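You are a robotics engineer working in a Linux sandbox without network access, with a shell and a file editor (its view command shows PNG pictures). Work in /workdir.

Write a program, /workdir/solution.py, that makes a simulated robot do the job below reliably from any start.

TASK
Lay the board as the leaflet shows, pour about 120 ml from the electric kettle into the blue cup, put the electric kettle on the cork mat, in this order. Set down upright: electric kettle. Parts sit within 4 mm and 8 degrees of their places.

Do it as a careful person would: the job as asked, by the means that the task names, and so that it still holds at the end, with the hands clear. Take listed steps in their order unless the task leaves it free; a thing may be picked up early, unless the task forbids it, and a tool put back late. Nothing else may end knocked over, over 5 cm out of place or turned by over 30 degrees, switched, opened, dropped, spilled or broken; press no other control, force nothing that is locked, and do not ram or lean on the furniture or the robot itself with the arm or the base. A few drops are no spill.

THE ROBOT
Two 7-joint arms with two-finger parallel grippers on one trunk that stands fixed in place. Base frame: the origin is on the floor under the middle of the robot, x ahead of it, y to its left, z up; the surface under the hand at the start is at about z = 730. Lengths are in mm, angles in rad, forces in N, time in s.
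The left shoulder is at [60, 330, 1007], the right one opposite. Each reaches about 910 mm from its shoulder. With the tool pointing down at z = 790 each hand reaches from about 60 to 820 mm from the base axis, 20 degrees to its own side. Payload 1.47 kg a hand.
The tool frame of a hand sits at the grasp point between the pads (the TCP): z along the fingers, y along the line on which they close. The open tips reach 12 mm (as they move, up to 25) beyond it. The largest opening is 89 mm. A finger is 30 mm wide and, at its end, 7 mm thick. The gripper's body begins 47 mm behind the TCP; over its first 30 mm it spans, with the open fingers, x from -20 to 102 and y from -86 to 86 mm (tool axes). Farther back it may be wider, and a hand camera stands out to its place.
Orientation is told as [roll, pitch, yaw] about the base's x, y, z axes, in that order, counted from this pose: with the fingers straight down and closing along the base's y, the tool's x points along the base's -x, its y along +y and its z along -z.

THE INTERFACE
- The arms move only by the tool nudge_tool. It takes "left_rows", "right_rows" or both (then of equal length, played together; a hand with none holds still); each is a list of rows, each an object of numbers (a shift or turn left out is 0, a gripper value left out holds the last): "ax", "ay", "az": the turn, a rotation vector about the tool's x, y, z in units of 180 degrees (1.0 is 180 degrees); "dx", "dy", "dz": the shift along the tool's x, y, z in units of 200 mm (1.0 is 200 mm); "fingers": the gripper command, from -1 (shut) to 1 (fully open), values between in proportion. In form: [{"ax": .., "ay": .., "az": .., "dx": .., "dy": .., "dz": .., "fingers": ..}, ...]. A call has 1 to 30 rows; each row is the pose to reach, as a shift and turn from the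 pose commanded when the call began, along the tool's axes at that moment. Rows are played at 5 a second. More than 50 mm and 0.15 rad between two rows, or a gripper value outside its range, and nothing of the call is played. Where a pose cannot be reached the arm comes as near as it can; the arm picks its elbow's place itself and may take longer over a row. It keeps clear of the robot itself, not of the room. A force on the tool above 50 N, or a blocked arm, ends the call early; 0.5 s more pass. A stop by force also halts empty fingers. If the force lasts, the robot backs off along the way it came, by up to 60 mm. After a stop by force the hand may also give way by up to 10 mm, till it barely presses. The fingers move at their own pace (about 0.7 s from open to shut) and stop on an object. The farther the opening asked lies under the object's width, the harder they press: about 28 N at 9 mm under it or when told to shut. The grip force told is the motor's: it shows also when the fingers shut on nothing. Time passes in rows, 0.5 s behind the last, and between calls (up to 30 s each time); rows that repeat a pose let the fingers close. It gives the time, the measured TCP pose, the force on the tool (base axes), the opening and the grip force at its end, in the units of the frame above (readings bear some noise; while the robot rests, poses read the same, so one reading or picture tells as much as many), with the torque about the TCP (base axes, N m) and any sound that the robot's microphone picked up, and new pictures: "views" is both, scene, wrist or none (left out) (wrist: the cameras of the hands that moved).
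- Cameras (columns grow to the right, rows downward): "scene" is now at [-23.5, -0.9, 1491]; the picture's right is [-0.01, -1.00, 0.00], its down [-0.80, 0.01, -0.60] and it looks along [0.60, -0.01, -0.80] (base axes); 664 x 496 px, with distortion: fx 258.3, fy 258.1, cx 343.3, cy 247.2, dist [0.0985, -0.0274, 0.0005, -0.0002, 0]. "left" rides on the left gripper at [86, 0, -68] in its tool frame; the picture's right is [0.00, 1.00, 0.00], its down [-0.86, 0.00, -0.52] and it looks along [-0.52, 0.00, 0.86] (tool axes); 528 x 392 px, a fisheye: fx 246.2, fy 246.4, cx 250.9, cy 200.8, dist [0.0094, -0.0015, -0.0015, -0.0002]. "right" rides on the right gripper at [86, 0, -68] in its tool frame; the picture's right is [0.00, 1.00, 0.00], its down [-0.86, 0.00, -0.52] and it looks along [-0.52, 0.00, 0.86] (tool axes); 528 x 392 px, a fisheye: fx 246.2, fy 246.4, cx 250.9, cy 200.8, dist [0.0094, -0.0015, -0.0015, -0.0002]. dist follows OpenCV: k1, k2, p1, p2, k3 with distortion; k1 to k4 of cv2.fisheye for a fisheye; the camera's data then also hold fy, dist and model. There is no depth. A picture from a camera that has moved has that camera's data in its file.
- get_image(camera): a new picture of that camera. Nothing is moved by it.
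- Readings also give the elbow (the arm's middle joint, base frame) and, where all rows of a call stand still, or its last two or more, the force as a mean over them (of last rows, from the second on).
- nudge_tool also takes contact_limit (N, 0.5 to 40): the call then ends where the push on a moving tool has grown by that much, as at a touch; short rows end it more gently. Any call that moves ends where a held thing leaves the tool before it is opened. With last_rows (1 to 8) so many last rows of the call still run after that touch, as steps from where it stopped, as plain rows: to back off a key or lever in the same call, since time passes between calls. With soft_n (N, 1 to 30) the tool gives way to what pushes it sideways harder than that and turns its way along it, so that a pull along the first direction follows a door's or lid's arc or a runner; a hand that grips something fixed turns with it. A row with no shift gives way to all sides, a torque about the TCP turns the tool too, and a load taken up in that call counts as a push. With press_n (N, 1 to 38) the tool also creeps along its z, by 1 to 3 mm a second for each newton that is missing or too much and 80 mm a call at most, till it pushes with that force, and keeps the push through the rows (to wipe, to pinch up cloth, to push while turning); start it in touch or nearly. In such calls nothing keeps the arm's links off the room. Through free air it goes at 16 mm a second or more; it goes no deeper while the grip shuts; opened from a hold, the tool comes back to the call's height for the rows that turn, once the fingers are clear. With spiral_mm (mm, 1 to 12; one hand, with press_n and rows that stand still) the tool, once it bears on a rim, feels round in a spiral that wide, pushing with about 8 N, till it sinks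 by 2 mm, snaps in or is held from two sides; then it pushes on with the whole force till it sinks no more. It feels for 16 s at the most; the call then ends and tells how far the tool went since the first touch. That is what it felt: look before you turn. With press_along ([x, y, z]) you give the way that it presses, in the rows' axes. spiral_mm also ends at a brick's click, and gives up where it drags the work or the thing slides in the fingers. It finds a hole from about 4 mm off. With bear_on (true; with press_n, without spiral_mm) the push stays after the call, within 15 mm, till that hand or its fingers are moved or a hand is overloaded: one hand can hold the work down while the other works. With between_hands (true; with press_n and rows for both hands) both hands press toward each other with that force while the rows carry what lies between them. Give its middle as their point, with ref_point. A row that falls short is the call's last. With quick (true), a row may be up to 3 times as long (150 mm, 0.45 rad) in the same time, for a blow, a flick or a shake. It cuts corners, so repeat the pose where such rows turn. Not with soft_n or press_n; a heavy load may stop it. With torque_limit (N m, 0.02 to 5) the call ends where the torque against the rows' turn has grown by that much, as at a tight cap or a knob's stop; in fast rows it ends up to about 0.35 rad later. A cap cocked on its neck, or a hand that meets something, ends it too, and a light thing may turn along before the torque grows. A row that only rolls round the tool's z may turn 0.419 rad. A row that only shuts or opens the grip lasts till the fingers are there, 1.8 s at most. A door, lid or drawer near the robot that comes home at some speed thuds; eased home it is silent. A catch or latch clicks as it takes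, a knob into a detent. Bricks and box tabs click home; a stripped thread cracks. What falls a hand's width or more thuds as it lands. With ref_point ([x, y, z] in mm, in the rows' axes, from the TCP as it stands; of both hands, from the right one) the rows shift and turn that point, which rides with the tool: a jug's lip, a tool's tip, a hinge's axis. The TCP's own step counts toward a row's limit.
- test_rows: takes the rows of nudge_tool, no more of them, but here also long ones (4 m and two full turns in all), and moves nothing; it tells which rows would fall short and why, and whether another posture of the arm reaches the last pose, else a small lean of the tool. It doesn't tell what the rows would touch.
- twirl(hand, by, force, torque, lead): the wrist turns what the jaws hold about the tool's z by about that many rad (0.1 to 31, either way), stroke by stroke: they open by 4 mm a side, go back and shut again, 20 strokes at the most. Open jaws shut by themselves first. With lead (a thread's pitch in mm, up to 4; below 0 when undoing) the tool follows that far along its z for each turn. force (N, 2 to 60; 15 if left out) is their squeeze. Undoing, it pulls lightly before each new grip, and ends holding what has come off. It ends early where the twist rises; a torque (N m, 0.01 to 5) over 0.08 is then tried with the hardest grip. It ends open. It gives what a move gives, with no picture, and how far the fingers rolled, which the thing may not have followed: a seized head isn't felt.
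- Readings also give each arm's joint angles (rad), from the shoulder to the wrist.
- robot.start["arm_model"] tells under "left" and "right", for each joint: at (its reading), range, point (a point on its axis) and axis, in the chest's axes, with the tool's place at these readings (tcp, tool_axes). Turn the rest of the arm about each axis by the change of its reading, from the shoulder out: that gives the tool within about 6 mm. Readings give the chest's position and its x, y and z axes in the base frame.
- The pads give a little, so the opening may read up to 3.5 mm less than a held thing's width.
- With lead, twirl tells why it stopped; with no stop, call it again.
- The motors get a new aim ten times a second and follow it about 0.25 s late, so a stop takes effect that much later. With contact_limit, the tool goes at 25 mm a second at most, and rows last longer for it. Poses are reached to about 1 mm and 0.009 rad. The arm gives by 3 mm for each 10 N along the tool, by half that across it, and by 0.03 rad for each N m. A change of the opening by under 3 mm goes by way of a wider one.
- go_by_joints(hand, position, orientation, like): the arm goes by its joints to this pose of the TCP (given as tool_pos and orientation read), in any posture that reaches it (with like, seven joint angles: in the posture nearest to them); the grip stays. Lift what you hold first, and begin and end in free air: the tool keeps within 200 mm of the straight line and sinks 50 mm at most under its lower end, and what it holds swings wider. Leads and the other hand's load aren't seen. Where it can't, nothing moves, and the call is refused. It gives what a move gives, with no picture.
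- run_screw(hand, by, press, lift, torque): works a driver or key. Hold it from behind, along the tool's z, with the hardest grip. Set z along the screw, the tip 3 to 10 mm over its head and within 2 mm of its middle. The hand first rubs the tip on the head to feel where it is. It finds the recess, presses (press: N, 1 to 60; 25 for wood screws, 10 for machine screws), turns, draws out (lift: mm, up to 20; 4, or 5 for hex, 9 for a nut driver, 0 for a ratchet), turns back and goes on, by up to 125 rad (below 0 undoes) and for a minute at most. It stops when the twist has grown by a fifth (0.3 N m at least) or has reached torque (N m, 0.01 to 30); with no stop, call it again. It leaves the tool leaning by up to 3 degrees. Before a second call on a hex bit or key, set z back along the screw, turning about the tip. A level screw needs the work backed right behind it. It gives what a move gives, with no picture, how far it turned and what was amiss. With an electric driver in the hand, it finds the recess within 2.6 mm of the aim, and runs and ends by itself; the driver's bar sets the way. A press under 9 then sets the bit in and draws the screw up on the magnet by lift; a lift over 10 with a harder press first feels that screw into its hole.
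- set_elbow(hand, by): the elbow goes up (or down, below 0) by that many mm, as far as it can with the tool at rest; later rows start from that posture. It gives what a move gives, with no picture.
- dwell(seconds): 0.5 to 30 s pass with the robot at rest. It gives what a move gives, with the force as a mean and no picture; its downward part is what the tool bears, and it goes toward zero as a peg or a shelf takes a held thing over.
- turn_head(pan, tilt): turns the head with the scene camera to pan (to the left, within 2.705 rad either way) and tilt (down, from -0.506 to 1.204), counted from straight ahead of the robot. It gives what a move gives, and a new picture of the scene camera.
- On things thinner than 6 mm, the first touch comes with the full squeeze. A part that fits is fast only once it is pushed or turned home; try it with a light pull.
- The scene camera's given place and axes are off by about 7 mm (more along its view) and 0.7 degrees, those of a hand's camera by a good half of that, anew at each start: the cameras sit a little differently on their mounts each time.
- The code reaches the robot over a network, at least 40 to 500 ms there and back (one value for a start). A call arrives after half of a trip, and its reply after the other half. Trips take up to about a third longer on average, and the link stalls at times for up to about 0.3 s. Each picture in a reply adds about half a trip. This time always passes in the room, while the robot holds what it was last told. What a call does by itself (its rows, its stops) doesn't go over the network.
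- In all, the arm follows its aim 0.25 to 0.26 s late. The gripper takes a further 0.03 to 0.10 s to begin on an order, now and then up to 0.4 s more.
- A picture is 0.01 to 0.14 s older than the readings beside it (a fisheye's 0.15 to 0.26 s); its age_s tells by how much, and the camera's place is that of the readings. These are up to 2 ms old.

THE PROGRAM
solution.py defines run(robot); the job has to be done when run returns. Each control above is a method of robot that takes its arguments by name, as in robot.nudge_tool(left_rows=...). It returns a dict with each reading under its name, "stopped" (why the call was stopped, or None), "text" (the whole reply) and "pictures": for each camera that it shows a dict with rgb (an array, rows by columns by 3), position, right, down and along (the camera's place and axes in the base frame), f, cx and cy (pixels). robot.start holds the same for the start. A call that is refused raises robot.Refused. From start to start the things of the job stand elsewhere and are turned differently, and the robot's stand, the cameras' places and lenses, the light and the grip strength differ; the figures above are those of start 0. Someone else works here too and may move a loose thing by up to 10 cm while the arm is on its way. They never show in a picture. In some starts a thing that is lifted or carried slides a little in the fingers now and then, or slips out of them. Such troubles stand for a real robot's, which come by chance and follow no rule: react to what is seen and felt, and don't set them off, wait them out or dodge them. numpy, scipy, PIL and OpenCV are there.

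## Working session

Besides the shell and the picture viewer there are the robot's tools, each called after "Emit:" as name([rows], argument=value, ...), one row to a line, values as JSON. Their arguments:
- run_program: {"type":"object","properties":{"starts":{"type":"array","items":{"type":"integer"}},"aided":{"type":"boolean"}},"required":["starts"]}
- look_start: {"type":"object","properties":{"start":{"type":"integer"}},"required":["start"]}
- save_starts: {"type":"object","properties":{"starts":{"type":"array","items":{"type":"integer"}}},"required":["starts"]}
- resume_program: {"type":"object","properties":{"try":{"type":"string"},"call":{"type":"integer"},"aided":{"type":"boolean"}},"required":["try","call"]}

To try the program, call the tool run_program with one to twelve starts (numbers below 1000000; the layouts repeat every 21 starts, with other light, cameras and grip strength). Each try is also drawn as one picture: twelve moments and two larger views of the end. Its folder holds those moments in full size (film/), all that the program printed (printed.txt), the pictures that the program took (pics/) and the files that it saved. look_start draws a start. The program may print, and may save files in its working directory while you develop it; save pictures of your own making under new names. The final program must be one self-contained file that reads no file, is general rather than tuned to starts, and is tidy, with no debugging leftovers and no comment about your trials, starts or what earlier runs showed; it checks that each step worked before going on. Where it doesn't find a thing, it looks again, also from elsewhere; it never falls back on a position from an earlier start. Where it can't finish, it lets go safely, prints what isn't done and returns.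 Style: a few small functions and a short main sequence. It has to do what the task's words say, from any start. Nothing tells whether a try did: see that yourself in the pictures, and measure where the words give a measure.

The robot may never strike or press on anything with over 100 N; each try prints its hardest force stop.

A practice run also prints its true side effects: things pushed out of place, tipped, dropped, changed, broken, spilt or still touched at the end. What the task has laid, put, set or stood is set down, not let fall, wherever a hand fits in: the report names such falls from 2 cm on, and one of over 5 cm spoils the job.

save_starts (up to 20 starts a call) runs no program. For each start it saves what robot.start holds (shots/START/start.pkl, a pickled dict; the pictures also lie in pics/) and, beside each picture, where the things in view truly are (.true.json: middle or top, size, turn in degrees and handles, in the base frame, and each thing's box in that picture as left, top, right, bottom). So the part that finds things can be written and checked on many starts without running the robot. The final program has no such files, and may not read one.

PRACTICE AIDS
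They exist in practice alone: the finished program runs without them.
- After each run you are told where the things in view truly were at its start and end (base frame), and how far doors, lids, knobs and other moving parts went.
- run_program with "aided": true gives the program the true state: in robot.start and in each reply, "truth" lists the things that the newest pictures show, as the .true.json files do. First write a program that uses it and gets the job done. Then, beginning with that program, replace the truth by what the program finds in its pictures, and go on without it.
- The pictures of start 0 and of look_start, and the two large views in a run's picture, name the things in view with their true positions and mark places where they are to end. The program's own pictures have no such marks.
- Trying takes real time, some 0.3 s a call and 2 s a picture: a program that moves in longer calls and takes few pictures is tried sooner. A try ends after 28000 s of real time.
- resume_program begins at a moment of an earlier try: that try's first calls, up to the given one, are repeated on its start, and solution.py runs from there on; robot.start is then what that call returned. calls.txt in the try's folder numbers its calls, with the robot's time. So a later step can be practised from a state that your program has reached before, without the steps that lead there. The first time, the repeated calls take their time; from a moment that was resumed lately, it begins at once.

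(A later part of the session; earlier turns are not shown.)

View /tmp/a.png

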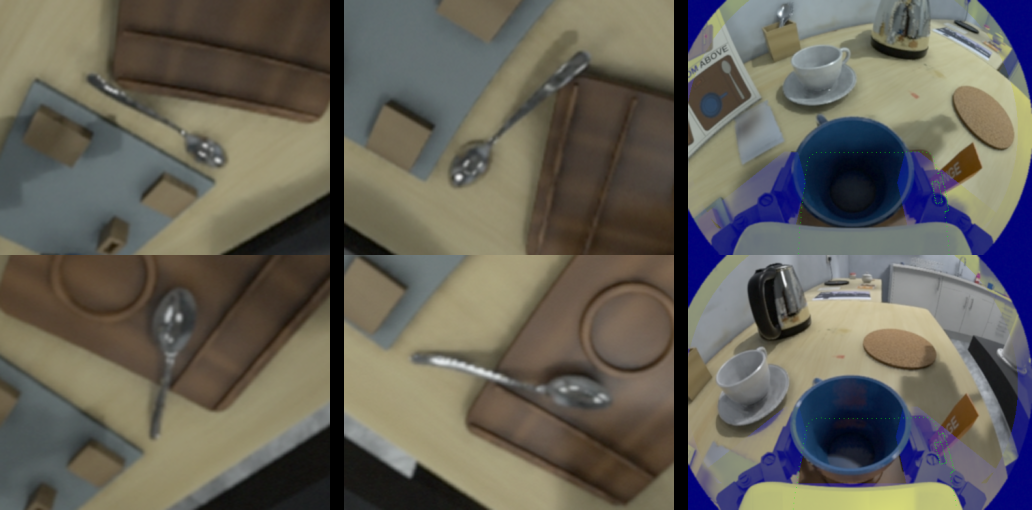

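```bash
cd /workdir && ls && cat build.sh && wc -l src/*
```

```text
__pycache__
build.sh
ca.sh
dev
lg.sh
mont.py
pics
runs
shots
show.py
sm.sh
solution.py
src
start0
#!/bin/bash
# ./build.sh dev [extra.py] | final   (final strips the log lines)
cd /workdir; cat src/*.py > solution.py
[ -n "$2" ] && cat $2 >> solution.py
if [ "$1" = dev ]; then cat dev/shim.py >> solution.py; else sed -i '/^ *log(/d' solution.py; fi
python3 -m py_compile solution.py && wc -l solution.py
   99 src/10_geometry.py
  104 src/20_shapes.py
  265 src/30_vision.py
  215 src/40_arms.py
  179 src/50_table.py
  234 src/60_lay.py
  118 src/70_kettle.py
  154 src/80_pour.py
   35 src/90_main.py
 1403 total
```

```bash
cd /workdir && cat src/10_geometry.py src/20_shapes.py src/30_vision.py
```

```text
"""Lay the serving board, pour 120 ml into the blue cup, stand the kettle on the cork mat.

Things are found by fitting their shapes to edges in the pictures. The left hand lays the
board and then watches while the right hand pours. Lengths are in mm, poses are 4 x 4 matrices.
"""
from dataclasses import dataclass, replace
from itertools import product

import cv2
import numpy as np
from numpy.linalg import inv, norm
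from scipy.spatial.transform import Rotation

X, Y, Z = np.eye(3)
TABLE = 730.0
RANDOM = np.random.default_rng(0)


class Trouble(Exception):
    """A step could not be done."""


# ---------------------------------------------------------------- geometry

def pose(at=(0, 0, 0), turn=(0, 0, 0)):
    """A pose, or a stack of poses, from a position and a rotation vector."""
    at, turn = np.broadcast_arrays(np.asarray(at, float), np.asarray(turn, float))
    result = np.zeros(at.shape[:-1] + (4, 4))
    result[..., :3, :3] = Rotation.from_rotvec(turn.copy()).as_matrix()
    result[..., :3, 3], result[..., 3, 3] = at, 1
    return result


def spin(axis, degrees):
    return pose(turn=np.multiply.outer(np.radians(degrees), axis))


def about(point, turn):
    return pose(point) @ turn @ pose(-point)


def lifted(frame, height):
    return pose(Z * height) @ frame


def place(frame):
    return frame[..., :3, 3]


def turn_of(frame):
    return Rotation.from_matrix(frame[..., :3, :3]).as_rotvec()


def apply(frame, points):
    points = np.asarray(points, float)
    shift = place(frame) if points.ndim == 1 else place(frame)[..., None, :]
    return points @ frame[..., :3, :3].swapaxes(-1, -2) + shift


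def unit(vector):
    return vector / np.maximum(norm(vector, axis=-1, keepdims=True), 1e-9)


def bearing(vector):
    return np.degrees(np.arctan2(vector[1], vector[0]))


def tilt_of(axis):
    return np.degrees(np.arccos(np.clip(axis[2], -1, 1)))


def wrapped(degrees, middle=0):
    return (degrees - middle + 180) % 360 + middle - 180


def apart(a, b):
    """How far two poses differ, in mm and in degrees."""
    return norm(place(a) - place(b)), np.degrees(norm(turn_of(inv(a) @ b)))


def near(a, b, mm, degrees):
    return bool(np.all(np.less(apart(a, b), (mm, degrees))))


def between(start, end, step=40, turn=0.12):
    """Evenly spaced poses that lead from start to end."""
    shift, twist = place(inv(start) @ end), turn_of(inv(start) @ end)
    count = int(max(norm(shift) / step, norm(twist) / turn)) + 1
    return [start @ pose(shift * i / count, twist * i / count) for i in range(1, count + 1)]


def ramp(value, zero, one):
    return np.clip((value - zero) / (one - zero), 0, 1)


DOWN = spin(Y, 180)
HAND_CAMERA = pose([86, 0, -68]) @ spin(Y, -31.2)


# ---------------------------------------------------------------- the things and their shapes

def ring(radius, z, count=40):
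    return apply(spin(Z, np.arange(count) * 360 / count), [radius, 0, z])


def lathe(*profile):
    return np.vstack([ring(radius, z) for radius, z in profile])


def box(xs, ys, zs):
    return np.array(list(product(xs, ys, zs)), float)


def slab(half_x, half_y, corner, heights):
    points = apply(spin(Z, 9), np.vstack([ring(corner, z, 20) for z in heights]))
    return points + np.sign(points) * [half_x - corner, half_y - corner, 0]


def tube(*nodes):
    """Convex pieces of a bar in the x-z plane; a node is x, z, half thickness, half width."""
    ball = np.vstack([ring(np.cos(a), np.sin(a), 12) for a in np.radians([-80, -40, 0, 40, 80])])
    balls = [ball[:, [0, 2, 1]] * [thick, wide, thick] + [x, 0, z] for x, z, thick, wide in nodes]
    return [np.vstack(pair) for pair in zip(balls, balls[1:])]


LEVEL, FREE = (1, 1, 0, 0, 0, 1), (1, 1, 1, 1, 1, 1)


@dataclass(eq=False)
class Thing:
    name: str
    pieces: dict             # colour -> convex point sets, the main piece first
    freedom: tuple = LEVEL   # how freely it shifts along and turns about its own axes
    heights: tuple = (0,)    # the surfaces it may stand on, above the table
    tilts: tuple = (0,)      # how it may lean, in degrees
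    alike: tuple = ()        # turns that look much the same, in degrees
    enough: float = 0.5      # the share of its outline that must be seen
    unseen: tuple = ()       # pieces that take up room but have no colour of their own

    def __post_init__(self):
        self.colour, self.main = next(iter(self.pieces.items()))
        self.middle = self.main[0].mean(axis=0)
        self.solids = [*self.main, *self.unseen]
        self.points = np.vstack(self.solids)


BOARD = Thing("serving board", {
    "brown": [slab(100.3, 85.2, 15.5, (2, 11)), box((-56.7, -13), (51.3, 72.5), (12, 40))],
    "hole": [box((-47, -23), (58, 66), (40,))]}, alike=(90, 180, 270))
TRAY = Thing("crockery board", {"grey": [slab(120, 95, 2, (0, 8))]}, alike=(90,), enough=0.4)
MAT = Thing("cork mat", {"cork": [lathe((90, 1), (90, 7))]})
STICK = Thing("drink stick", {"orange": [np.vstack([
    box((-11, 11), (-3.5, 3.5), (28, 76)), box((-11, 11), (-0.6, 0.6), (0, 105))])]},
    FREE, heights=(0, 8, 12), tilts=(0, 0, 75, 90), alike=(45, 90, 135))
SPOON = Thing("teaspoon", {"steel": [
    lathe((1, 10.3), (0.7, 4), (0.25, 0.5)) * [24.4, 14.3, 1] + [50, 0, 0],
    *tube((-73, 1.5, 1.2, 4.5), (-50, 1.2, 1.2, 4.7), (-10, 9, 1.2, 3), (27, 14.3, 1.2, 2.1))]},
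    (1, 1, 1, 0.5, 0.2, 1), heights=(0, 8, 12, 20), alike=(180,), enough=0.58)
OVERTURNED = about(Z * 7.5, spin(X, 180))
CUP_BODY = [(25, 8), (33, 19), (36.3, 35), (38.4, 56), (40, 71.3)]
CUP_HANDLE = [(38, 0, 61), (52, 0, 60), (62, 0, 54), (65.6, 0, 43), (61, 0, 32), (50, 0, 26), (33, 0, 24.5)]
CUP = Thing("blue cup", {"blue": [
    lathe(*CUP_BODY), lathe((26.5, 0), (26.5, 9)), *tube(*[(x, z, 3.6, 4.1) for x, _, z in CUP_HANDLE])]},
    FREE, heights=(0, 8, 12), tilts=(0, 0, 15, 40, 85), alike=tuple(range(20, 360, 20)))
KETTLE_BODY = [(86, 14), (84, 30), (82, 45), (79, 62), (75, 80), (71, 97), (67, 115), (59, 150), (51, 188)]
SPOUT = np.array([-80, 0, 187])
KETTLE = Thing("kettle", {"black": [
    lathe((49, 195), (31, 201)),
    *tube((58, 187, 18, 26), (96, 187, 17.5, 20), (131, 175.5, 12.5, 19.5), (143, 158.5, 13, 18.5),
          (146, 111, 13.5, 17.5), (140.5, 74, 14, 17), (127.5, 49, 14, 17), (111, 36, 16.5, 17),
          (91, 34, 16, 17)),
    lathe((84, 0), (87, 5), (87.5, 14)),
    np.array([SPOUT + 2 * Y, SPOUT - 2 * Y, (-51, 24, 189), (-51, -24, 189)])]},
    alike=(-30, -15, 15, 30),
    unseen=(lathe((20, 0), (55, 0), *KETTLE_BODY), np.linspace(SPOUT, (-67, 0, 115), 8)))

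# What the leaflet shows, in its order: each part's place in the frame of the serving board.
LEAFLET = {STICK: pose([-35, 62, 12]),
           SPOON: pose([70, 0, 12]) @ spin(Z, 90),
           CUP: pose([-35, -25, 12])}

# How much a pixel looks like a colour, from its redness, yellowness and lightness
# (logarithms, counted from those of the table).
COLOURS = {
    "brown": lambda red, yellow, light: ramp(red, 0.02, 0.16) * ramp(light, -0.35, -0.7),
    "hole": lambda red, yellow, light: ramp(light - surroundings(light, 31), -0.1, -0.7),
    "grey": lambda red, yellow, light: ramp(red, -0.1, -0.17) * ramp(red, -0.45, -0.3),
    "cork": lambda red, yellow, light: ramp(red, 0.03, 0.15) * (1 + ramp(light, -1.1, -0.6)) / 2,
    "orange": lambda red, yellow, light: np.maximum(
        ramp(red, 0.1, 0.3) * ramp(red + yellow, 0.35, 0.8),
        ramp(red, 0.1, 0.22) * ramp(surroundings(red, 61), 0.21, 0.09)),
    "blue": lambda red, yellow, light: ramp(red + yellow, 0, -1.1),
    "black": lambda red, yellow, light: ramp(light, -0.45, -1.7),
    "steel": lambda red, yellow, light: np.maximum(
        ramp(yellow, -0.08, -0.22) * ramp(red, -0.19, -0.13) * ramp(red, 0.12, 0.02),
        ramp(abs(light - surroundings(light, 21)), 0.1, 0.4) * ramp(yellow, 0, -0.12)),
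}


def surroundings(tone, size):
    return cv2.medianBlur(np.uint8(ramp(tone, -4, 1) * 255), size) / np.float32(51) - 4


# ---------------------------------------------------------------- seeing

class Picture:
    """A picture with its lens. mount is the correction shared by all pictures of its camera."""

    def __init__(self, data, mount, gap=None):
        self.lens, self.mount, self.maps = data, mount, {}
        self.stated = pose(data["position"])
        self.stated[:3, :3] = np.transpose([data["right"], data["down"], data["along"]])
        self.rgb = cv2.GaussianBlur(np.float32(data["rgb"]), (0, 0), 0.7)
        self.clear = np.ones(self.rgb.shape[:2], np.float32)
        if gap is not None:
            self.hide_hand(gap)
        red, green, blue = np.log(self.rgb + 4).transpose(2, 0, 1)
        self.tones = np.dstack([red - green, green - blue, green])
        self.tones -= self.table_tone()

    @property
    def camera(self):
        return self.stated @ self.mount

    def hide_hand(self, gap):
        """Leave out of account the rim of the lens and the hand that carries it."""
        rows, columns = np.indices(self.clear.shape)
        self.clear[np.hypot(columns - self.lens["cx"], rows - self.lens["cy"]) > 255] = 0
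        self.clear[rows > self.lens["cy"] + 150] = 0
        finger = np.vstack([box((-16, 16), (gap / 2 - 1, gap / 2 + 10), (26 - gap ** 2 / 700,)),
                            box((-16, 18), (gap / 2 - 1, gap / 2 + 42), (-45,))])
        self.hide(self.stated @ spin(Z, -90) @ inv(HAND_CAMERA), [finger, finger * [1, -1, 1]])

    def hide(self, frame, solids):
        """Leave out of account what lies behind these solids."""
        for solid in solids:
            cv2.fillConvexPoly(self.clear, cv2.convexHull(np.int32(self.pixels(apply(frame, solid)))), 0)
        self.maps = {}

    def table_tone(self):
        pixels = self.pixels(box(range(240, 800, 12), range(-620, 440, 12), (TABLE,)))
        tones = sample(self.tones, pixels)[sample(self.clear, pixels) > 0.9]
        wood = tones[(tones[:, 1] > 0.15) & (tones[:, 0] < 0.7 * tones[:, 1])]
        if len(wood) < 10:
            return np.float32([0.08, 0.33, 4.85])
        return np.median(wood[wood[:, 2] > np.median(wood[:, 2]) - 0.1], axis=0)

    def pixels(self, points, camera=None):
        x, y, z = np.moveaxis(apply(inv(self.camera if camera is None else camera), points), -1, 0)
        k, reach = self.lens["dist"], np.hypot(x, y) + 1e-9
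        if self.lens["model"] == "fisheye":
            angle, terms = np.arctan2(reach, z), [k[3], k[2], k[1], k[0], 1]
        else:
            angle, terms = np.minimum(reach / np.maximum(z, 1), 2), [k[4], k[1], k[0], 1]
        scale = angle * np.polyval(terms, angle ** 2) / reach
        return np.stack([x * scale * self.lens["f"] + self.lens["cx"],
                         y * scale * self.lens["fy"] + self.lens["cy"]], axis=-1)

    def map(self, colour, blur=0):
        if (colour, blur) not in self.maps:
            self.maps[colour, blur] = (
                cv2.GaussianBlur(self.map(colour), (0, 0), blur) if blur else
                np.float32(COLOURS[colour](*self.tones.transpose(2, 0, 1))) * self.clear)
        return self.maps[colour, blur]

    def shows(self, colour, points, blur=0):
        return sample(self.map(colour, blur), self.pixels(points))


def sample(image, pixels):
    grid = np.float32(pixels).reshape(len(pixels), -1, 2)
    return cv2.remap(image, grid, None, cv2.INTER_LINEAR).reshape(pixels.shape[:-1] + image.shape[2:])


def outline(pieces, eye):
    """Points on the outline of convex pieces as seen from eye, and its direction at each."""
    ahead = unit(np.vstack(pieces).mean(axis=0) - eye)
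    across = unit(np.cross(ahead, [0.6, 0.79, 0.1]))

    def flat(points):
        seen = (points - eye) @ np.transpose([across, np.cross(ahead, across), ahead])
        return np.float32(1000 * seen[:, :2] / np.maximum(seen[:, 2:], 1))

    hulls = [piece[cv2.convexHull(flat(piece), returnPoints=False)[:, 0]] for piece in pieces]
    points, directions = [], []
    for hull in hulls:
        sides = np.roll(hull, -1, axis=0) - hull
        starts = np.r_[0, np.cumsum(norm(sides, axis=1))]
        marks = np.arange(1, starts[-1], np.clip(starts[-1] / 100, 2, 6))
        side = np.searchsorted(starts, marks) - 1
        along = unit(sides[side])
        spots = hull[side] + along * (marks - starts[side])[:, None]
        free = np.ones(len(spots), bool)
        for other in (flat(other) for other in hulls if other is not hull):
            inward = unit(np.roll(other, -1, axis=0) - other) @ [[0, 1], [-1, 0]]
            free &= ((flat(spots)[:, None] - other) * inward).sum(axis=2).min(axis=1) < 0.2
        points.append(spots[free])
        directions.append(along[free])
    return np.vstack(points), np.vstack(directions)


def in_sight(thing, points, eyes, step=10):
    """Which points of a thing are seen from the eyes: the kettle's mirror-like body hides some."""
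    seen, (radii, heights) = np.ones(eyes.shape[:-1] + (len(points),), bool), np.transpose(KETTLE_BODY)
    if thing is KETTLE:
        rays = unit(eyes[..., None, :] - points)
        for distance in range(step, 240, step):
            x, y, z = np.moveaxis(points + distance * rays, -1, 0)
            seen &= x ** 2 + y ** 2 >= np.interp(z, heights, radii, 0, 0) ** 2
    return seen


def edges(thing, frame, picture, span):
    """For each outline point in view: the best edge within span pixels, its normal, its weight."""
    found, eye = [], apply(inv(frame), place(picture.camera))
    for colour, pieces in thing.pieces.items():
        points, along = outline(pieces, eye)
        pixels = picture.pixels(apply(frame, points))
        normals = unit(picture.pixels(apply(frame, points + along / 2)) - pixels) @ [[0, -1], [1, 0]]
        steps = np.arange(-span - 2, span + 2.01, 0.125)
        lines = pixels[:, None] + normals[:, None] * steps[:, None]
        rgb, inside = sample(picture.rgb, lines), sample(picture.map(colour), lines)
        change = ramp(inside[:, :-32] - inside[:, 32:], 0.05, 0.4)
        strength = change * norm(rgb[:, 24:-8] - rgb[:, 8:-24], axis=2)
        best = (strength * (1 - 0.3 * (steps[16:-16] / max(span, 5)) ** 2)).argmax(axis=1)
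        targets = pixels + normals * steps[best + 16, None]
        weights = ramp(strength.max(axis=1), 2, 12) * (abs(steps[best + 16]) < span)
        visible = (sample(picture.clear, lines).min(axis=1) > 0.9) & in_sight(thing, points, eye)
        found.append([item[visible] for item in (points, targets, normals, weights)])
    return [np.concatenate(items) for items in zip(*found)]


def misses(frame, picture, found, camera=None):
    points, targets, normals, _ = found
    return ((picture.pixels(apply(frame, points), camera) - targets) * normals).sum(axis=1)


def agreement(thing, frame, pictures):
    """The share of the thing's outline that lies on matching edges of the pictures."""
    shares = []
    for picture in pictures:
        found = edges(thing, frame, picture, 3)
        matches = found[3] * ramp(abs(misses(frame, picture, found)), 2.5, 1)
        shares.append(matches.sum() / max(len(matches), 30))
    return np.mean(shares)


def refine(thing, frame, pictures, spans=(8, 5, 3, 2), freedom=None, pivot=np.eye(4), calibrate=False):
    """Fit a pose, moved about pivot, to the pictures; with calibrate, also their camera's mount."""
    def moved(change):
        return frame @ pivot @ pose(change[:3], change[3:6]) @ inv(pivot)

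    def errors(change):
        return np.concatenate([
            misses(moved(change), picture, seen, picture.camera @ pose(change[6:9], change[9:]))
            for picture, seen in zip(pictures, found)])

    loose = np.multiply(thing.freedom if freedom is None else freedom, [4, 4, 4, 0.1, 0.1, 0.1])
    loose = np.r_[loose, np.multiply([2, 2, 2, 0.005, 0.005, 0.005], calibrate)]
    ways = np.diag(loose)[loose > 0]
    for span in spans:
        found = [edges(thing, frame, picture, span) for picture in pictures]
        error, amounts = errors(np.zeros(12)), np.zeros(len(ways))
        slopes = np.transpose([(errors(way / 100) - error) * 100 for way in ways])
        for scale in np.geomspace(span, span / 4, 6):
            weights = np.concatenate([seen[3] for seen in found])
            weighted = slopes.T * weights / (1 + ((error + slopes @ amounts) / scale) ** 2)
            amounts = -np.linalg.solve(weighted @ slopes + np.eye(len(ways)), weighted @ error)
        change = amounts @ ways
        frame = moved(change)
        pictures[0].mount[:] = pictures[0].mount @ pose(change[6:9], change[9:])
    return frame, agreement(thing, frame, pictures)


def best_of(fits):
    return max(fits, key=lambda fit: fit[1])


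def settle(thing, frame, pictures, spans=(8, 5, 3, 2)):
    """Refine a pose, preferring one that stands level on a surface if that fits as well."""
    fits = [refine(thing, frame, pictures, spans)]
    frame = fits[0][0]
    up = max([*frame[:3, :3].T, *-frame[:3, :3].T], key=lambda axis: axis[2])
    if thing.freedom != LEVEL and up[2] > 0.94:
        level = about(apply(frame, thing.middle * Z), spin(unit(np.cross(up, Z)), tilt_of(up))) @ frame
        for height in thing.heights:
            start = lifted(level, TABLE + height - apply(level, thing.points)[:, 2].min())
            fits.append(refine(thing, start, pictures, (4, 3, 2), LEVEL, inv(start) @ pose(place(start))))
    return max(fits, key=lambda fit: fit[1] - 0.05 * (fit is fits[0]))


def resting(thing, frames):
    """The poses, raised or lowered to a height at which the thing can rest."""
    lowest = place(frames)[:, 2] - TABLE
    if any(thing.tilts):
        lowest = apply(frames, np.vstack(thing.main[:2]))[..., 2].min(axis=1) - TABLE
    frames[:, 2, 3] += np.clip(lowest, min(thing.heights), max(thing.heights)) - lowest
    return frames


def guesses(thing, pictures, spot, radius):
    """Random ways for the thing to rest near spot, its main piece where its colour shows."""
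    turns = (spin(Z, RANDOM.uniform(0, 360, 1000)) @ spin(X, RANDOM.choice(thing.tilts, 1000))
             @ spin(Z, RANDOM.uniform(0, 360, 1000) * (thing is CUP)))
    frames = np.tile(resting(thing, turns), (30, 1, 1))
    frames[:, :2, 3] += spot[:2] + RANDOM.uniform(-radius, radius, (len(frames), 2))
    frames[:, 2, 3] += RANDOM.choice(thing.heights, len(frames))
    middles = apply(frames, thing.middle)
    odds = np.prod([0.01 + picture.shows(thing.colour, middles, 4) ** 3 for picture in pictures], axis=0)
    odds = np.float64(odds) * (abs(middles[:, 0] - 520) < 360) * (abs(middles[:, 1] + 50) < 620) + 1e-12
    return frames[RANDOM.choice(len(frames), 2000, replace=False, p=odds / odds.sum())]


def skin(thing, count=120):
    """Pairs of points just inside and outside the thing, where its outlines run."""
    pairs = []
    for eye in 2000 * unit(RANDOM.normal([0, 0, 1], 1, (30, 3))):
        points, along = outline(thing.main, eye)
        outward = unit(np.cross(along, points - eye))
        pairs.extend(zip(points - 2 * outward, points + 8 * outward))
    return RANDOM.choice(pairs, count, replace=False).swapaxes(0, 1)


def search(thing, pictures, spot, radius):
    """The pose near spot that explains the pictures best, and how well it does."""
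    inside, outside = skin(thing)
    middle = pose(thing.middle)

    def score(frames, blur):
        inner, outer, total = apply(frames, inside), apply(frames, outside), 0
        for picture in pictures:
            seen = in_sight(thing, inside, apply(inv(frames), place(picture.camera)), 40)
            contrast = picture.shows(thing.colour, inner, blur) - 0.8 * picture.shows(thing.colour, outer, blur)
            total += np.average(contrast, axis=1, weights=seen + 1e-6)
        return total

    def merit(fit):
        return fit[1] - ramp(apply(fit[0], thing.points)[:, 2].min(), TABLE - 5, TABLE - 100)

    frames = guesses(thing, pictures, spot, radius)
    frames = frames[np.argsort(-score(frames, 4))[:40]]
    for size in np.geomspace(1.5, 0.1, 26):
        steps = RANDOM.normal(0, size, (400, 6)) * [8, 8, 8, 0.2, 0.2, 0.5] * thing.freedom
        steps[:40] = 0
        steps[np.tile(frames[:, 2, 2] > 0.99999, 10), 3:5] = 0
        tried = np.tile(frames, (10, 1, 1)) @ middle @ pose(steps[:, :3], steps[:, 3:]) @ inv(middle)
        scores = score(resting(thing, tried), 3 if size > 0.5 else 1).reshape(10, 40)
        frames = tried.reshape(10, 40, 4, 4)[scores.argmax(axis=0), np.arange(40)]
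    distinct = []
    for frame in frames[np.argsort(-scores.max(axis=0))]:
        if not any(near(frame, other, 15, 20) for other in distinct):
            distinct.append(frame)
    fits = [refine(thing, frame, pictures) for frame in distinct[:5]]
    frame = max(fits, key=merit)[0]
    fits += [refine(thing, frame @ spin(Z, turn), pictures) for turn in thing.alike]
    if thing is SPOON:
        fits.append(refine(thing, max(fits, key=merit)[0] @ OVERTURNED, pictures))
    return settle(thing, max(fits, key=merit)[0], pictures, (3, 2))


def search_well(thing, pictures, spot):
    """The best of up to three searches; a good fit ends them."""
    fits = [search(thing, pictures, spot, 170)]
    while fits[-1][1] < 0.65 and len(fits) < 3:
        fits.append(search(thing, pictures, spot, 170 / (1 + len(fits))))
    return best_of(fits)
```

```bash
cd /workdir && cat src/40_arms.py src/50_table.py
```

```text
# ---------------------------------------------------------------- the arms

OPEN = 89.0


def hand_points(gap):
    """Points on the fingers, the gripper's body, the camera and the wrist, in the tool frame."""
    tip = 25 - gap ** 2 / 700
    reach = [(0, tip), (8, tip), (16, -2), (25, -18), (34, -33), (42, -47)]
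    finger = np.vstack([box((-15, 0, 15), (gap / 2 + out,), (z,)) for out, z in reach])
    return np.vstack([finger, finger * [1, -1, 1], box((-20, 0, 20), range(-60, 61, 20), (-47, -66)),
                      box((42, 62, 82, 102), (-16, 0, 16), (-47, -66, -85)),
                      *[ring(48, z, 16) for z in range(-85, -300, -20)]])


def view(spot, distance, yaw, lean):
    """The tool pose from which the hand's camera sees spot, looking along yaw, lean off vertical."""
    camera = pose(spot) @ spin(Z, yaw) @ spin(Y, -lean) @ DOWN @ pose(-Z * distance)
    return camera @ spin(Y, -12) @ inv(HAND_CAMERA)


def sweep(start, end, long_way=False, count=9):
    """Poses from start to end that turn about the vertical the short or the long way round."""
    twist = Rotation.from_matrix((end @ inv(start))[:3, :3]).as_quat()
    yaw = wrapped(2 * bearing(twist[[3, 2]]))
    yaw -= long_way * np.copysign(360, yaw)
    share = np.linspace(0, 1, count)
    rest = turn_of(inv(start) @ spin(Z, -yaw) @ end)
    path = spin(Z, share * yaw) @ start @ pose(turn=np.outer(share, rest))
    path[:, :3, 3] = place(start) + np.outer(share, place(end) - place(start))
    return path


@dataclass(eq=False)
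class Grasp:
    thing: Thing
    hold: np.ndarray    # the tool in the frame of the thing
    width: float        # of the thing between the pads
    gap: float          # the opening with which the fingers come and go
    dislike: float = 0
    play: float = 4.5   # how far the opening may differ from the width while the thing is held


class Linkage:
    """The joints of one arm: tells which paths it can follow, and in what posture."""

    def __init__(self, model, chest):
        self.rest = np.array(model["at"])
        self.low, self.high = np.transpose(model["range"])
        self.points, self.axes = np.add(model["point"], chest), unit(np.array(model["axis"]))
        self.tool = pose(np.add(model["tcp"], chest), turn_of(np.transpose(model["tool_axes"])))

    def forward(self, joints):
        frames, points, axes = pose(np.zeros((len(joints), 3))), [], []
        for point, axis, angles in zip(self.points, self.axes, (joints - self.rest).T):
            points.append(apply(frames, point))
            axes.append(frames[:, :3, :3] @ axis)
            frames = frames @ pose(point, np.outer(angles, axis)) @ pose(-point)
        return frames @ self.tool, np.stack(points, axis=1), np.stack(axes, axis=1)

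    def solve(self, goals, joints, rounds):
        """Joint angles that bring the tool near the goals, and how awkward they are."""
        for ease in np.linspace(0.2, 0, rounds):
            tools, points, axes = self.forward(joints)
            error = np.hstack([(place(goals) - place(tools)) / 300, turn_of(goals @ inv(tools))])
            slopes = np.dstack([np.cross(axes, place(tools)[:, None] - points) / 300, axes])
            damped = slopes.swapaxes(1, 2) @ slopes + 1e-3 * np.eye(6)
            step = ease * (ramp(joints - self.low, 0.5, 0) - ramp(self.high - joints, 0.5, 0))[..., None]
            step = (step + slopes @ np.linalg.solve(damped, error[..., None] - slopes.swapaxes(1, 2) @ step))[..., 0]
            step /= np.maximum(1, 2 * abs(step).max(axis=1, keepdims=True))
            joints = joints + step
        cramped = np.maximum(0, 1 - np.minimum(joints - self.low, self.high - joints) / 0.5) ** 2
        span = norm(points[:, 4] - points[:, 0], axis=1)
        stretched = ramp(span, 600, 650) ** 2 + 2 * ramp(span, 350, 150) ** 2
        sagging = ramp(points[:, 3, 2], 1150, 850) ** 2 + ramp(points[:, 4, 2], 900, 800) ** 2
        tucked_in = ramp(points[:, 3, 1] * np.sign(self.points[0, 1]), 220, 80) ** 2
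        return joints, 1000 * norm(error, axis=1) + 8 * (2 * cramped.sum(axis=1) + stretched + 2 * sagging + tucked_in)

    def rate(self, paths, now, postures=14):
        """For each path: how awkward it is in the best posture, and that posture at its start."""
        spread = [0.8, 0.4, 0.8, 0.4, 1, 0.5, 2]
        seeds = [now, *RANDOM.normal([*self.rest[:6], 0], spread, (postures - 1, 7))]
        goals = np.repeat(np.swapaxes(paths, 0, 1), postures, axis=1)
        first, costs = self.solve(goals[0], np.tile(seeds, (len(paths), 1)), 25)
        joints = first
        for goal in goals[1:]:
            joints, cost = self.solve(goal, joints, 7)
            costs = np.maximum(costs, cost)
        costs = costs + (first - now) ** 2 @ [0.1, 0.1, 0.1, 0.1, 0.1, 0.1, 0.005]
        best = costs.reshape(-1, postures).argmin(axis=1) + postures * np.arange(len(paths))
        return costs[best], first[best]


class Arm:
    FREE_AIR = {"left": 950, "right": 1030}

    def __init__(self, robot, side):
        self.robot, self.side, self.reply = robot, side, robot.start
        self.linkage = Linkage(robot.start["arm_model"][side], robot.start["chest position"])
        self.mount, self.grasp = np.eye(4), None
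        self.aside = pose([330, 480 if side == "left" else -480, 1150]) @ DOWN

    def read(self, name):
        return np.array(self.reply[f"{self.side}_{name}"], float)

    @property
    def tool(self):
        turn = Rotation.from_euler("xyz", self.read("orientation")).as_rotvec()
        return pose(self.read("tool_pos"), turn) @ DOWN

    @property
    def gap(self):
        return float(self.read("finger_gap"))

    @property
    def holding(self):
        return self.grasp is not None and abs(self.gap - self.grasp.width) < self.grasp.play

    @property
    def load(self):
        """The pose of the thing in the hand."""
        return self.tool @ inv(self.grasp.hold)

    def look(self):
        data = self.robot.get_image(camera=self.side)["pictures"][self.side]
        return Picture(data, self.mount, self.gap)

    def unloaded(self, picture):
        """The picture without the thing in this hand."""
        picture.hide(self.load, self.grasp.thing.solids)
        return picture

    def rows(self, path, gap=None):
        """As many of a path's poses as go into one call, as its rows."""
        rows = []
        for step in inv(self.tool) @ path[:30]:
            values = np.r_[place(step) / 200, turn_of(step) / np.pi].tolist()
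            rows.append(dict(zip(("dx", "dy", "dz", "ax", "ay", "az"), values)))
            if gap is not None:
                rows[-1]["fingers"] = min(2 * gap / OPEN - 1, 1)
            if norm(values[3:]) > 0.8:
                break
        return rows

    def reaches(self, path):
        return "every row is in reach" in self.robot.test_rows(**{f"{self.side}_rows": self.rows(path)})["text"]

    def follow(self, path, gap=None, **options):
        """Play the poses of a path. False if the arm was stopped or fell short."""
        path = list(path)
        while path:
            path[:1] = between(self.tool, path[0], 48, 0.145)
            rows = self.rows(path, gap)
            self.reply = self.robot.nudge_tool(**{f"{self.side}_rows": rows}, **options)
            short = "out of reach" in self.reply["text"] and not near(self.tool, path[len(rows) - 1], 5, 1.5)
            if self.reply["stopped"] or short:
                return False
            path = path[len(rows):]
        return True

    def move(self, goal, step=35, turn=0.12, **options):
        return self.follow(between(self.tool, goal, step, turn), **options)

    def move_exactly(self, goal, step=12):
        """Move, then take out what is left of the error. False if the goal was not reached."""
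        for _ in range(3):
            if not near(self.tool, goal, 0.8, 0.6) and not self.move(goal, step, 0.06, contact_limit=6):
                return False
        return near(self.tool, goal, 2.5, 1.5)

    def sink_to(self, goal, height, step, force):
        """Go straight down to a height above that of the goal. False if something is touched on the way."""
        return self.move(lifted(self.tool, goal[2, 3] + height - self.tool[2, 3]), step, contact_limit=force)

    def grip(self, gap):
        self.follow([self.tool] * 4, gap)

    def let_go(self):
        self.grip(self.grasp.gap)
        self.grasp = None
        self.move(self.tool @ pose(-Z * 75), 10)

    def rate(self, paths, postures=14):
        return self.linkage.rate(np.array(paths), self.read("joint angles"), postures)

    def travel(self, goal, posture=None):
        """Take the empty hand up into free air, over to the goal and down to it."""
        def above(frame):
            return lifted(frame, max(0, self.FREE_AIR[self.side] - frame[2, 3]))

        if not near(self.tool, above(self.tool), 5, 1):
            self.move(above(self.tool))
        if posture is None:
            posture = self.rate([[goal]])[1][0]
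        orientation = Rotation.from_matrix((goal @ DOWN)[:3, :3]).as_euler("xyz")
        try:
            self.reply = self.robot.go_by_joints(hand=self.side, position=place(above(goal)).tolist(),
                                                 orientation=orientation.tolist(), like=posture.tolist())
        except self.robot.Refused:
            self.follow(self.smooth(self.way_round(above(goal)), 35, 0.12))
        if not near(self.tool, goal, 5, 2):
            self.move(goal)

    def way_round(self, goal):
        """The sweep to the goal that suits the wrist's range."""
        costs, _ = self.rate([sweep(self.tool, goal, long_way) for long_way in (False, True)], postures=1)
        return sweep(self.tool, goal, costs[1] + 1 < costs[0], count=41)

    def smooth(self, path, step, turn):
        """The path from here on, in rows of even length."""
        path = [self.tool, *path]
        fine = [frame for a, b in zip(path, path[1:]) for frame in between(a, b, step / 6, turn / 6)]
        return fine[::-6][::-1]


# ---------------------------------------------------------------- what stands where

class Table:
    """What is known about the things on the table, and the means to look at them."""
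    CELL, CORNER, SIZE = 5, np.array([0, -900]), (240, 360)

    def __init__(self, robot):
        self.robot, self.at, self.mount = robot, {}, np.eye(4)
        self.left, self.right = Arm(robot, "left"), Arm(robot, "right")
        self.others, self.failed_grasps = np.zeros(self.SIZE, np.float32), []

    def dislike(self, grasp):
        """A grasp is liked less each time that it, or another at the same spot, has failed."""
        return grasp.dislike + sum(12 * near(failed.hold, grasp.hold, 4, 181) + 4 * (failed is grasp)
                                   for failed in self.failed_grasps)

    def survey(self, *things):
        """Find the things roughly with the head's camera, the hands out of its way."""
        for arm in (self.left, self.right):
            if not (arm is self.right and arm.holding or near(arm.tool, arm.aside, 30, 181)):
                arm.travel(arm.aside)
        pictures, best = [], {thing: thing.enough for thing in things}
        for pan, leftward, radius in [(0, -50, 620), (-0.25, -370, 320), (0.25, 270, 320), (0, -50, 320)]:
            doubtful = [thing for thing in things if best[thing] < 0.72]
            if doubtful:
                pictures.append(Picture(self.robot.turn_head(pan=pan, tilt=0.95)["pictures"]["scene"], self.mount))
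            for thing in doubtful:
                frame, quality = search(thing, pictures[-1:], np.array([520, leftward]), radius)
                if quality > best[thing]:
                    self.at[thing], best[thing] = frame, quality
        for thing in things:
            if best[thing] == thing.enough:
                raise Trouble(f"cannot find the {thing.name}")
        return pictures[0]

    def map_others(self, picture):
        """Take whatever else covers the far part of the table as an obstacle, the wider the taller."""
        spots = np.dstack([*np.indices(self.SIZE) * self.CELL, np.full(self.SIZE, TABLE)])
        spots[..., :2] += self.CORNER
        red, yellow, _ = picture.tones.transpose(2, 0, 1)
        known = np.zeros_like(picture.clear)
        for thing, frame in self.at.items():
            corners = np.int32(picture.pixels(apply(frame, thing.points)))
            cv2.fillConvexPoly(known, cv2.convexHull(corners), 1)
        free = np.maximum(cv2.dilate(known, np.ones((7, 7))), (yellow > -0.12) & (abs(red) < 0.08))
        free = np.uint8(sample(free, picture.pixels(spots)) > 0.5)
        free = cv2.morphologyEx(cv2.medianBlur(free, 5), cv2.MORPH_OPEN, np.ones((5, 5)))
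        _, labels = cv2.connectedComponents(free)
        top = labels == labels[tuple(self.cells(place(self.at[BOARD])))]
        ahead, leftward = spots[..., 0], spots[..., 1]
        covered = ~top & (ahead > 500) & (leftward > -650) & (leftward < leftward[top].max() - 30)
        depth = self.CELL * cv2.distanceTransform(np.uint8(covered), cv2.DIST_L2, 3)
        self.others = np.float32(covered * np.clip(1.4 * depth, 75, 280))
        far_edge = np.median((ahead * top).max(axis=0)[abs(leftward[0] + 300) < 400])
        self.others[ahead > far_edge] = 1000

    def cells(self, points):
        return np.clip(np.int32((points[..., :2] - self.CORNER) / self.CELL + 0.5), 0, np.subtract(self.SIZE, 1))

    def relief(self, without=(), margin=8):
        """The height of all that stands on the table, each thing widened by margin."""
        heights = self.others + np.float32(TABLE)
        for thing in self.at.keys() - set(without):
            for piece in (apply(self.at[thing], solid) for solid in thing.solids):
                corners = cv2.convexHull(self.cells(piece)[:, ::-1].copy())
                heights = np.maximum(heights, cv2.fillConvexPoly(heights * 0, corners, piece[:, 2].max()))
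        width = 2 * round(margin / self.CELL) + 1
        return cv2.dilate(heights, cv2.getStructuringElement(cv2.MORPH_ELLIPSE, (width, width)))

    def headroom(self, relief, frames, points):
        """For each frame: how far the lowest of the points that ride with it stays above the relief."""
        spots = apply(np.asarray(frames), points)
        cells = self.cells(spots)
        return (spots[..., 2] - relief[cells[..., 0], cells[..., 1]]).min(axis=-1)

    def circle(self, arm, spot, yaws, lean=35, distance=230):
        """Pictures of a spot from several sides."""
        relief, hand, poses = self.relief(margin=50), hand_points(OPEN), []
        for yaw in yaws:
            options = [view(spot, distance + extra, yaw, lean) for extra in range(0, 200, 15)]
            poses.append(options[np.argmax(np.minimum(self.headroom(relief, options, hand), 25))])
        arm.travel(poses[0], arm.rate([poses])[1][0])
        if arm.gap < OPEN - 5:
            arm.grip(OPEN)
        pictures = [arm.look()]
        for frame in poses[1:]:
            path = arm.way_round(frame)
            path[:, 2, 3] += np.maximum(0, 15 - self.headroom(relief, path, hand))
            arm.follow(arm.smooth(path, 35, 0.14))
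            pictures.append(arm.look())
        return pictures

    def look_closely(self, thing, spot):
        """Pictures of a spot and the thing's best fit to them. The kettle also calibrates the right camera."""
        if thing is not KETTLE:
            pictures = self.circle(self.left, spot, (45, 135, 225))
            return pictures, search_well(thing, pictures, spot)
        self.right.mount[:] = np.eye(4)
        pictures = self.circle(self.right, spot, (-65, -30, 5), 50, 370)
        return pictures, refine(thing, search(thing, pictures, spot, 170)[0], pictures, calibrate=True)

    def find(self, thing, spots=()):
        """Look closely for a thing: where it was last seen, at the spots, then wherever it may be."""
        def places():
            if thing in self.at:
                yield apply(self.at[thing], thing.points.mean(axis=0))
            yield from spots
            if thing in (STICK, SPOON):
                self.survey(TRAY)
                for share, ahead in product((0, 0.5, 1), (0, -110, 110)):
                    yield place(self.at[TRAY]) * (1 - share) + place(self.at[BOARD]) * share + [ahead, 0, 30]
            else:
                self.survey(thing)
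                yield apply(self.at[thing], thing.points.mean(axis=0))

        for spot in places():
            for _ in range(2):
                pictures, (frame, quality) = self.look_closely(thing, spot)
                aimed, spot = spot, apply(frame, thing.points.mean(axis=0))
                if norm((spot - aimed)[:2]) < 105 or quality < 0.7 * thing.enough:
                    break
            if quality > thing.enough and (thing is KETTLE or not self.others[tuple(self.cells(spot))]):
                self.at[thing] = frame
                return pictures
        raise Trouble(f"cannot find the {thing.name}")

    def circle_board(self):
        return self.circle(self.left, place(self.at[BOARD]) + Z * 15, (10, 100, 190, 270), 18, 245)

    def calibrate(self):
        """Learn how the left camera sits on its mount from the board, seen from all round."""
        def fit(frame):
            self.left.mount[:] = np.eye(4)
            return refine(BOARD, frame, pictures, (12, 8, 5, 3, 2, 2), calibrate=True)

        for _ in range(3):
            pictures = self.circle_board()
            early, _ = search(BOARD, pictures[-2:], place(self.at[BOARD]), 150)
            pictures += self.circle(self.left, place(early), (225, 135, 45), 40, 200)
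            late, _ = search(BOARD, pictures[-2:], place(early), 150)
            fits = [fit(frame @ spin(Z, turn)) for frame in (self.at[BOARD], early, late) for turn in (0, 180)]
            self.at[BOARD], _ = fit(best_of(fits)[0])
            if min(agreement(BOARD, self.at[BOARD], [picture]) for picture in pictures) > 0.55:
                return
            self.left.mount[:] = np.eye(4)
            self.survey(BOARD)
        raise Trouble("cannot make out the serving board")

    def find_again(self, thing, picture):
        """Where the board or mat has got to: from the picture, or else from the head with the hand out of its way."""
        def same_way_round(frame):  # with its slot hidden, the board looks alike from both ends
            turns = spin(Z, np.arange(0, 360, 180 if thing is BOARD else 10))
            return min(frame @ turns, key=lambda turned: apart(turned, before)[1])

        before, hand, posture = self.at[thing], self.left.tool, self.left.read("joint angles")
        frame, quality = search(thing, [picture], place(before), 130)
        if quality > 0.5 and near(same_way_round(frame), before, 130, 30):
            return same_way_round(frame)
        self.survey(thing)
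        if not near(self.at[thing], before, 25, 181):
            return same_way_round(self.at[thing])
        self.left.travel(hand, posture)
        return before

    def track(self, thing, pictures):
        """Update the board, with the parts on it, or the mat. True if it is still about where it was."""
        before = self.at[thing]
        frame, quality = refine(thing, before, pictures)
        if quality < 0.4:
            frame = self.find_again(thing, pictures[-1])
        if len(pictures) == 1 and near(frame, before, 6, 3):
            frame = before
        for part, seat in LEAFLET.items():
            if thing is BOARD and part in self.at and near(self.at[part], before @ seat, 30, 181):
                self.at[part] = frame @ inv(before) @ self.at[part]
        self.at[thing] = frame
        return near(frame, before, 15, 181)
```

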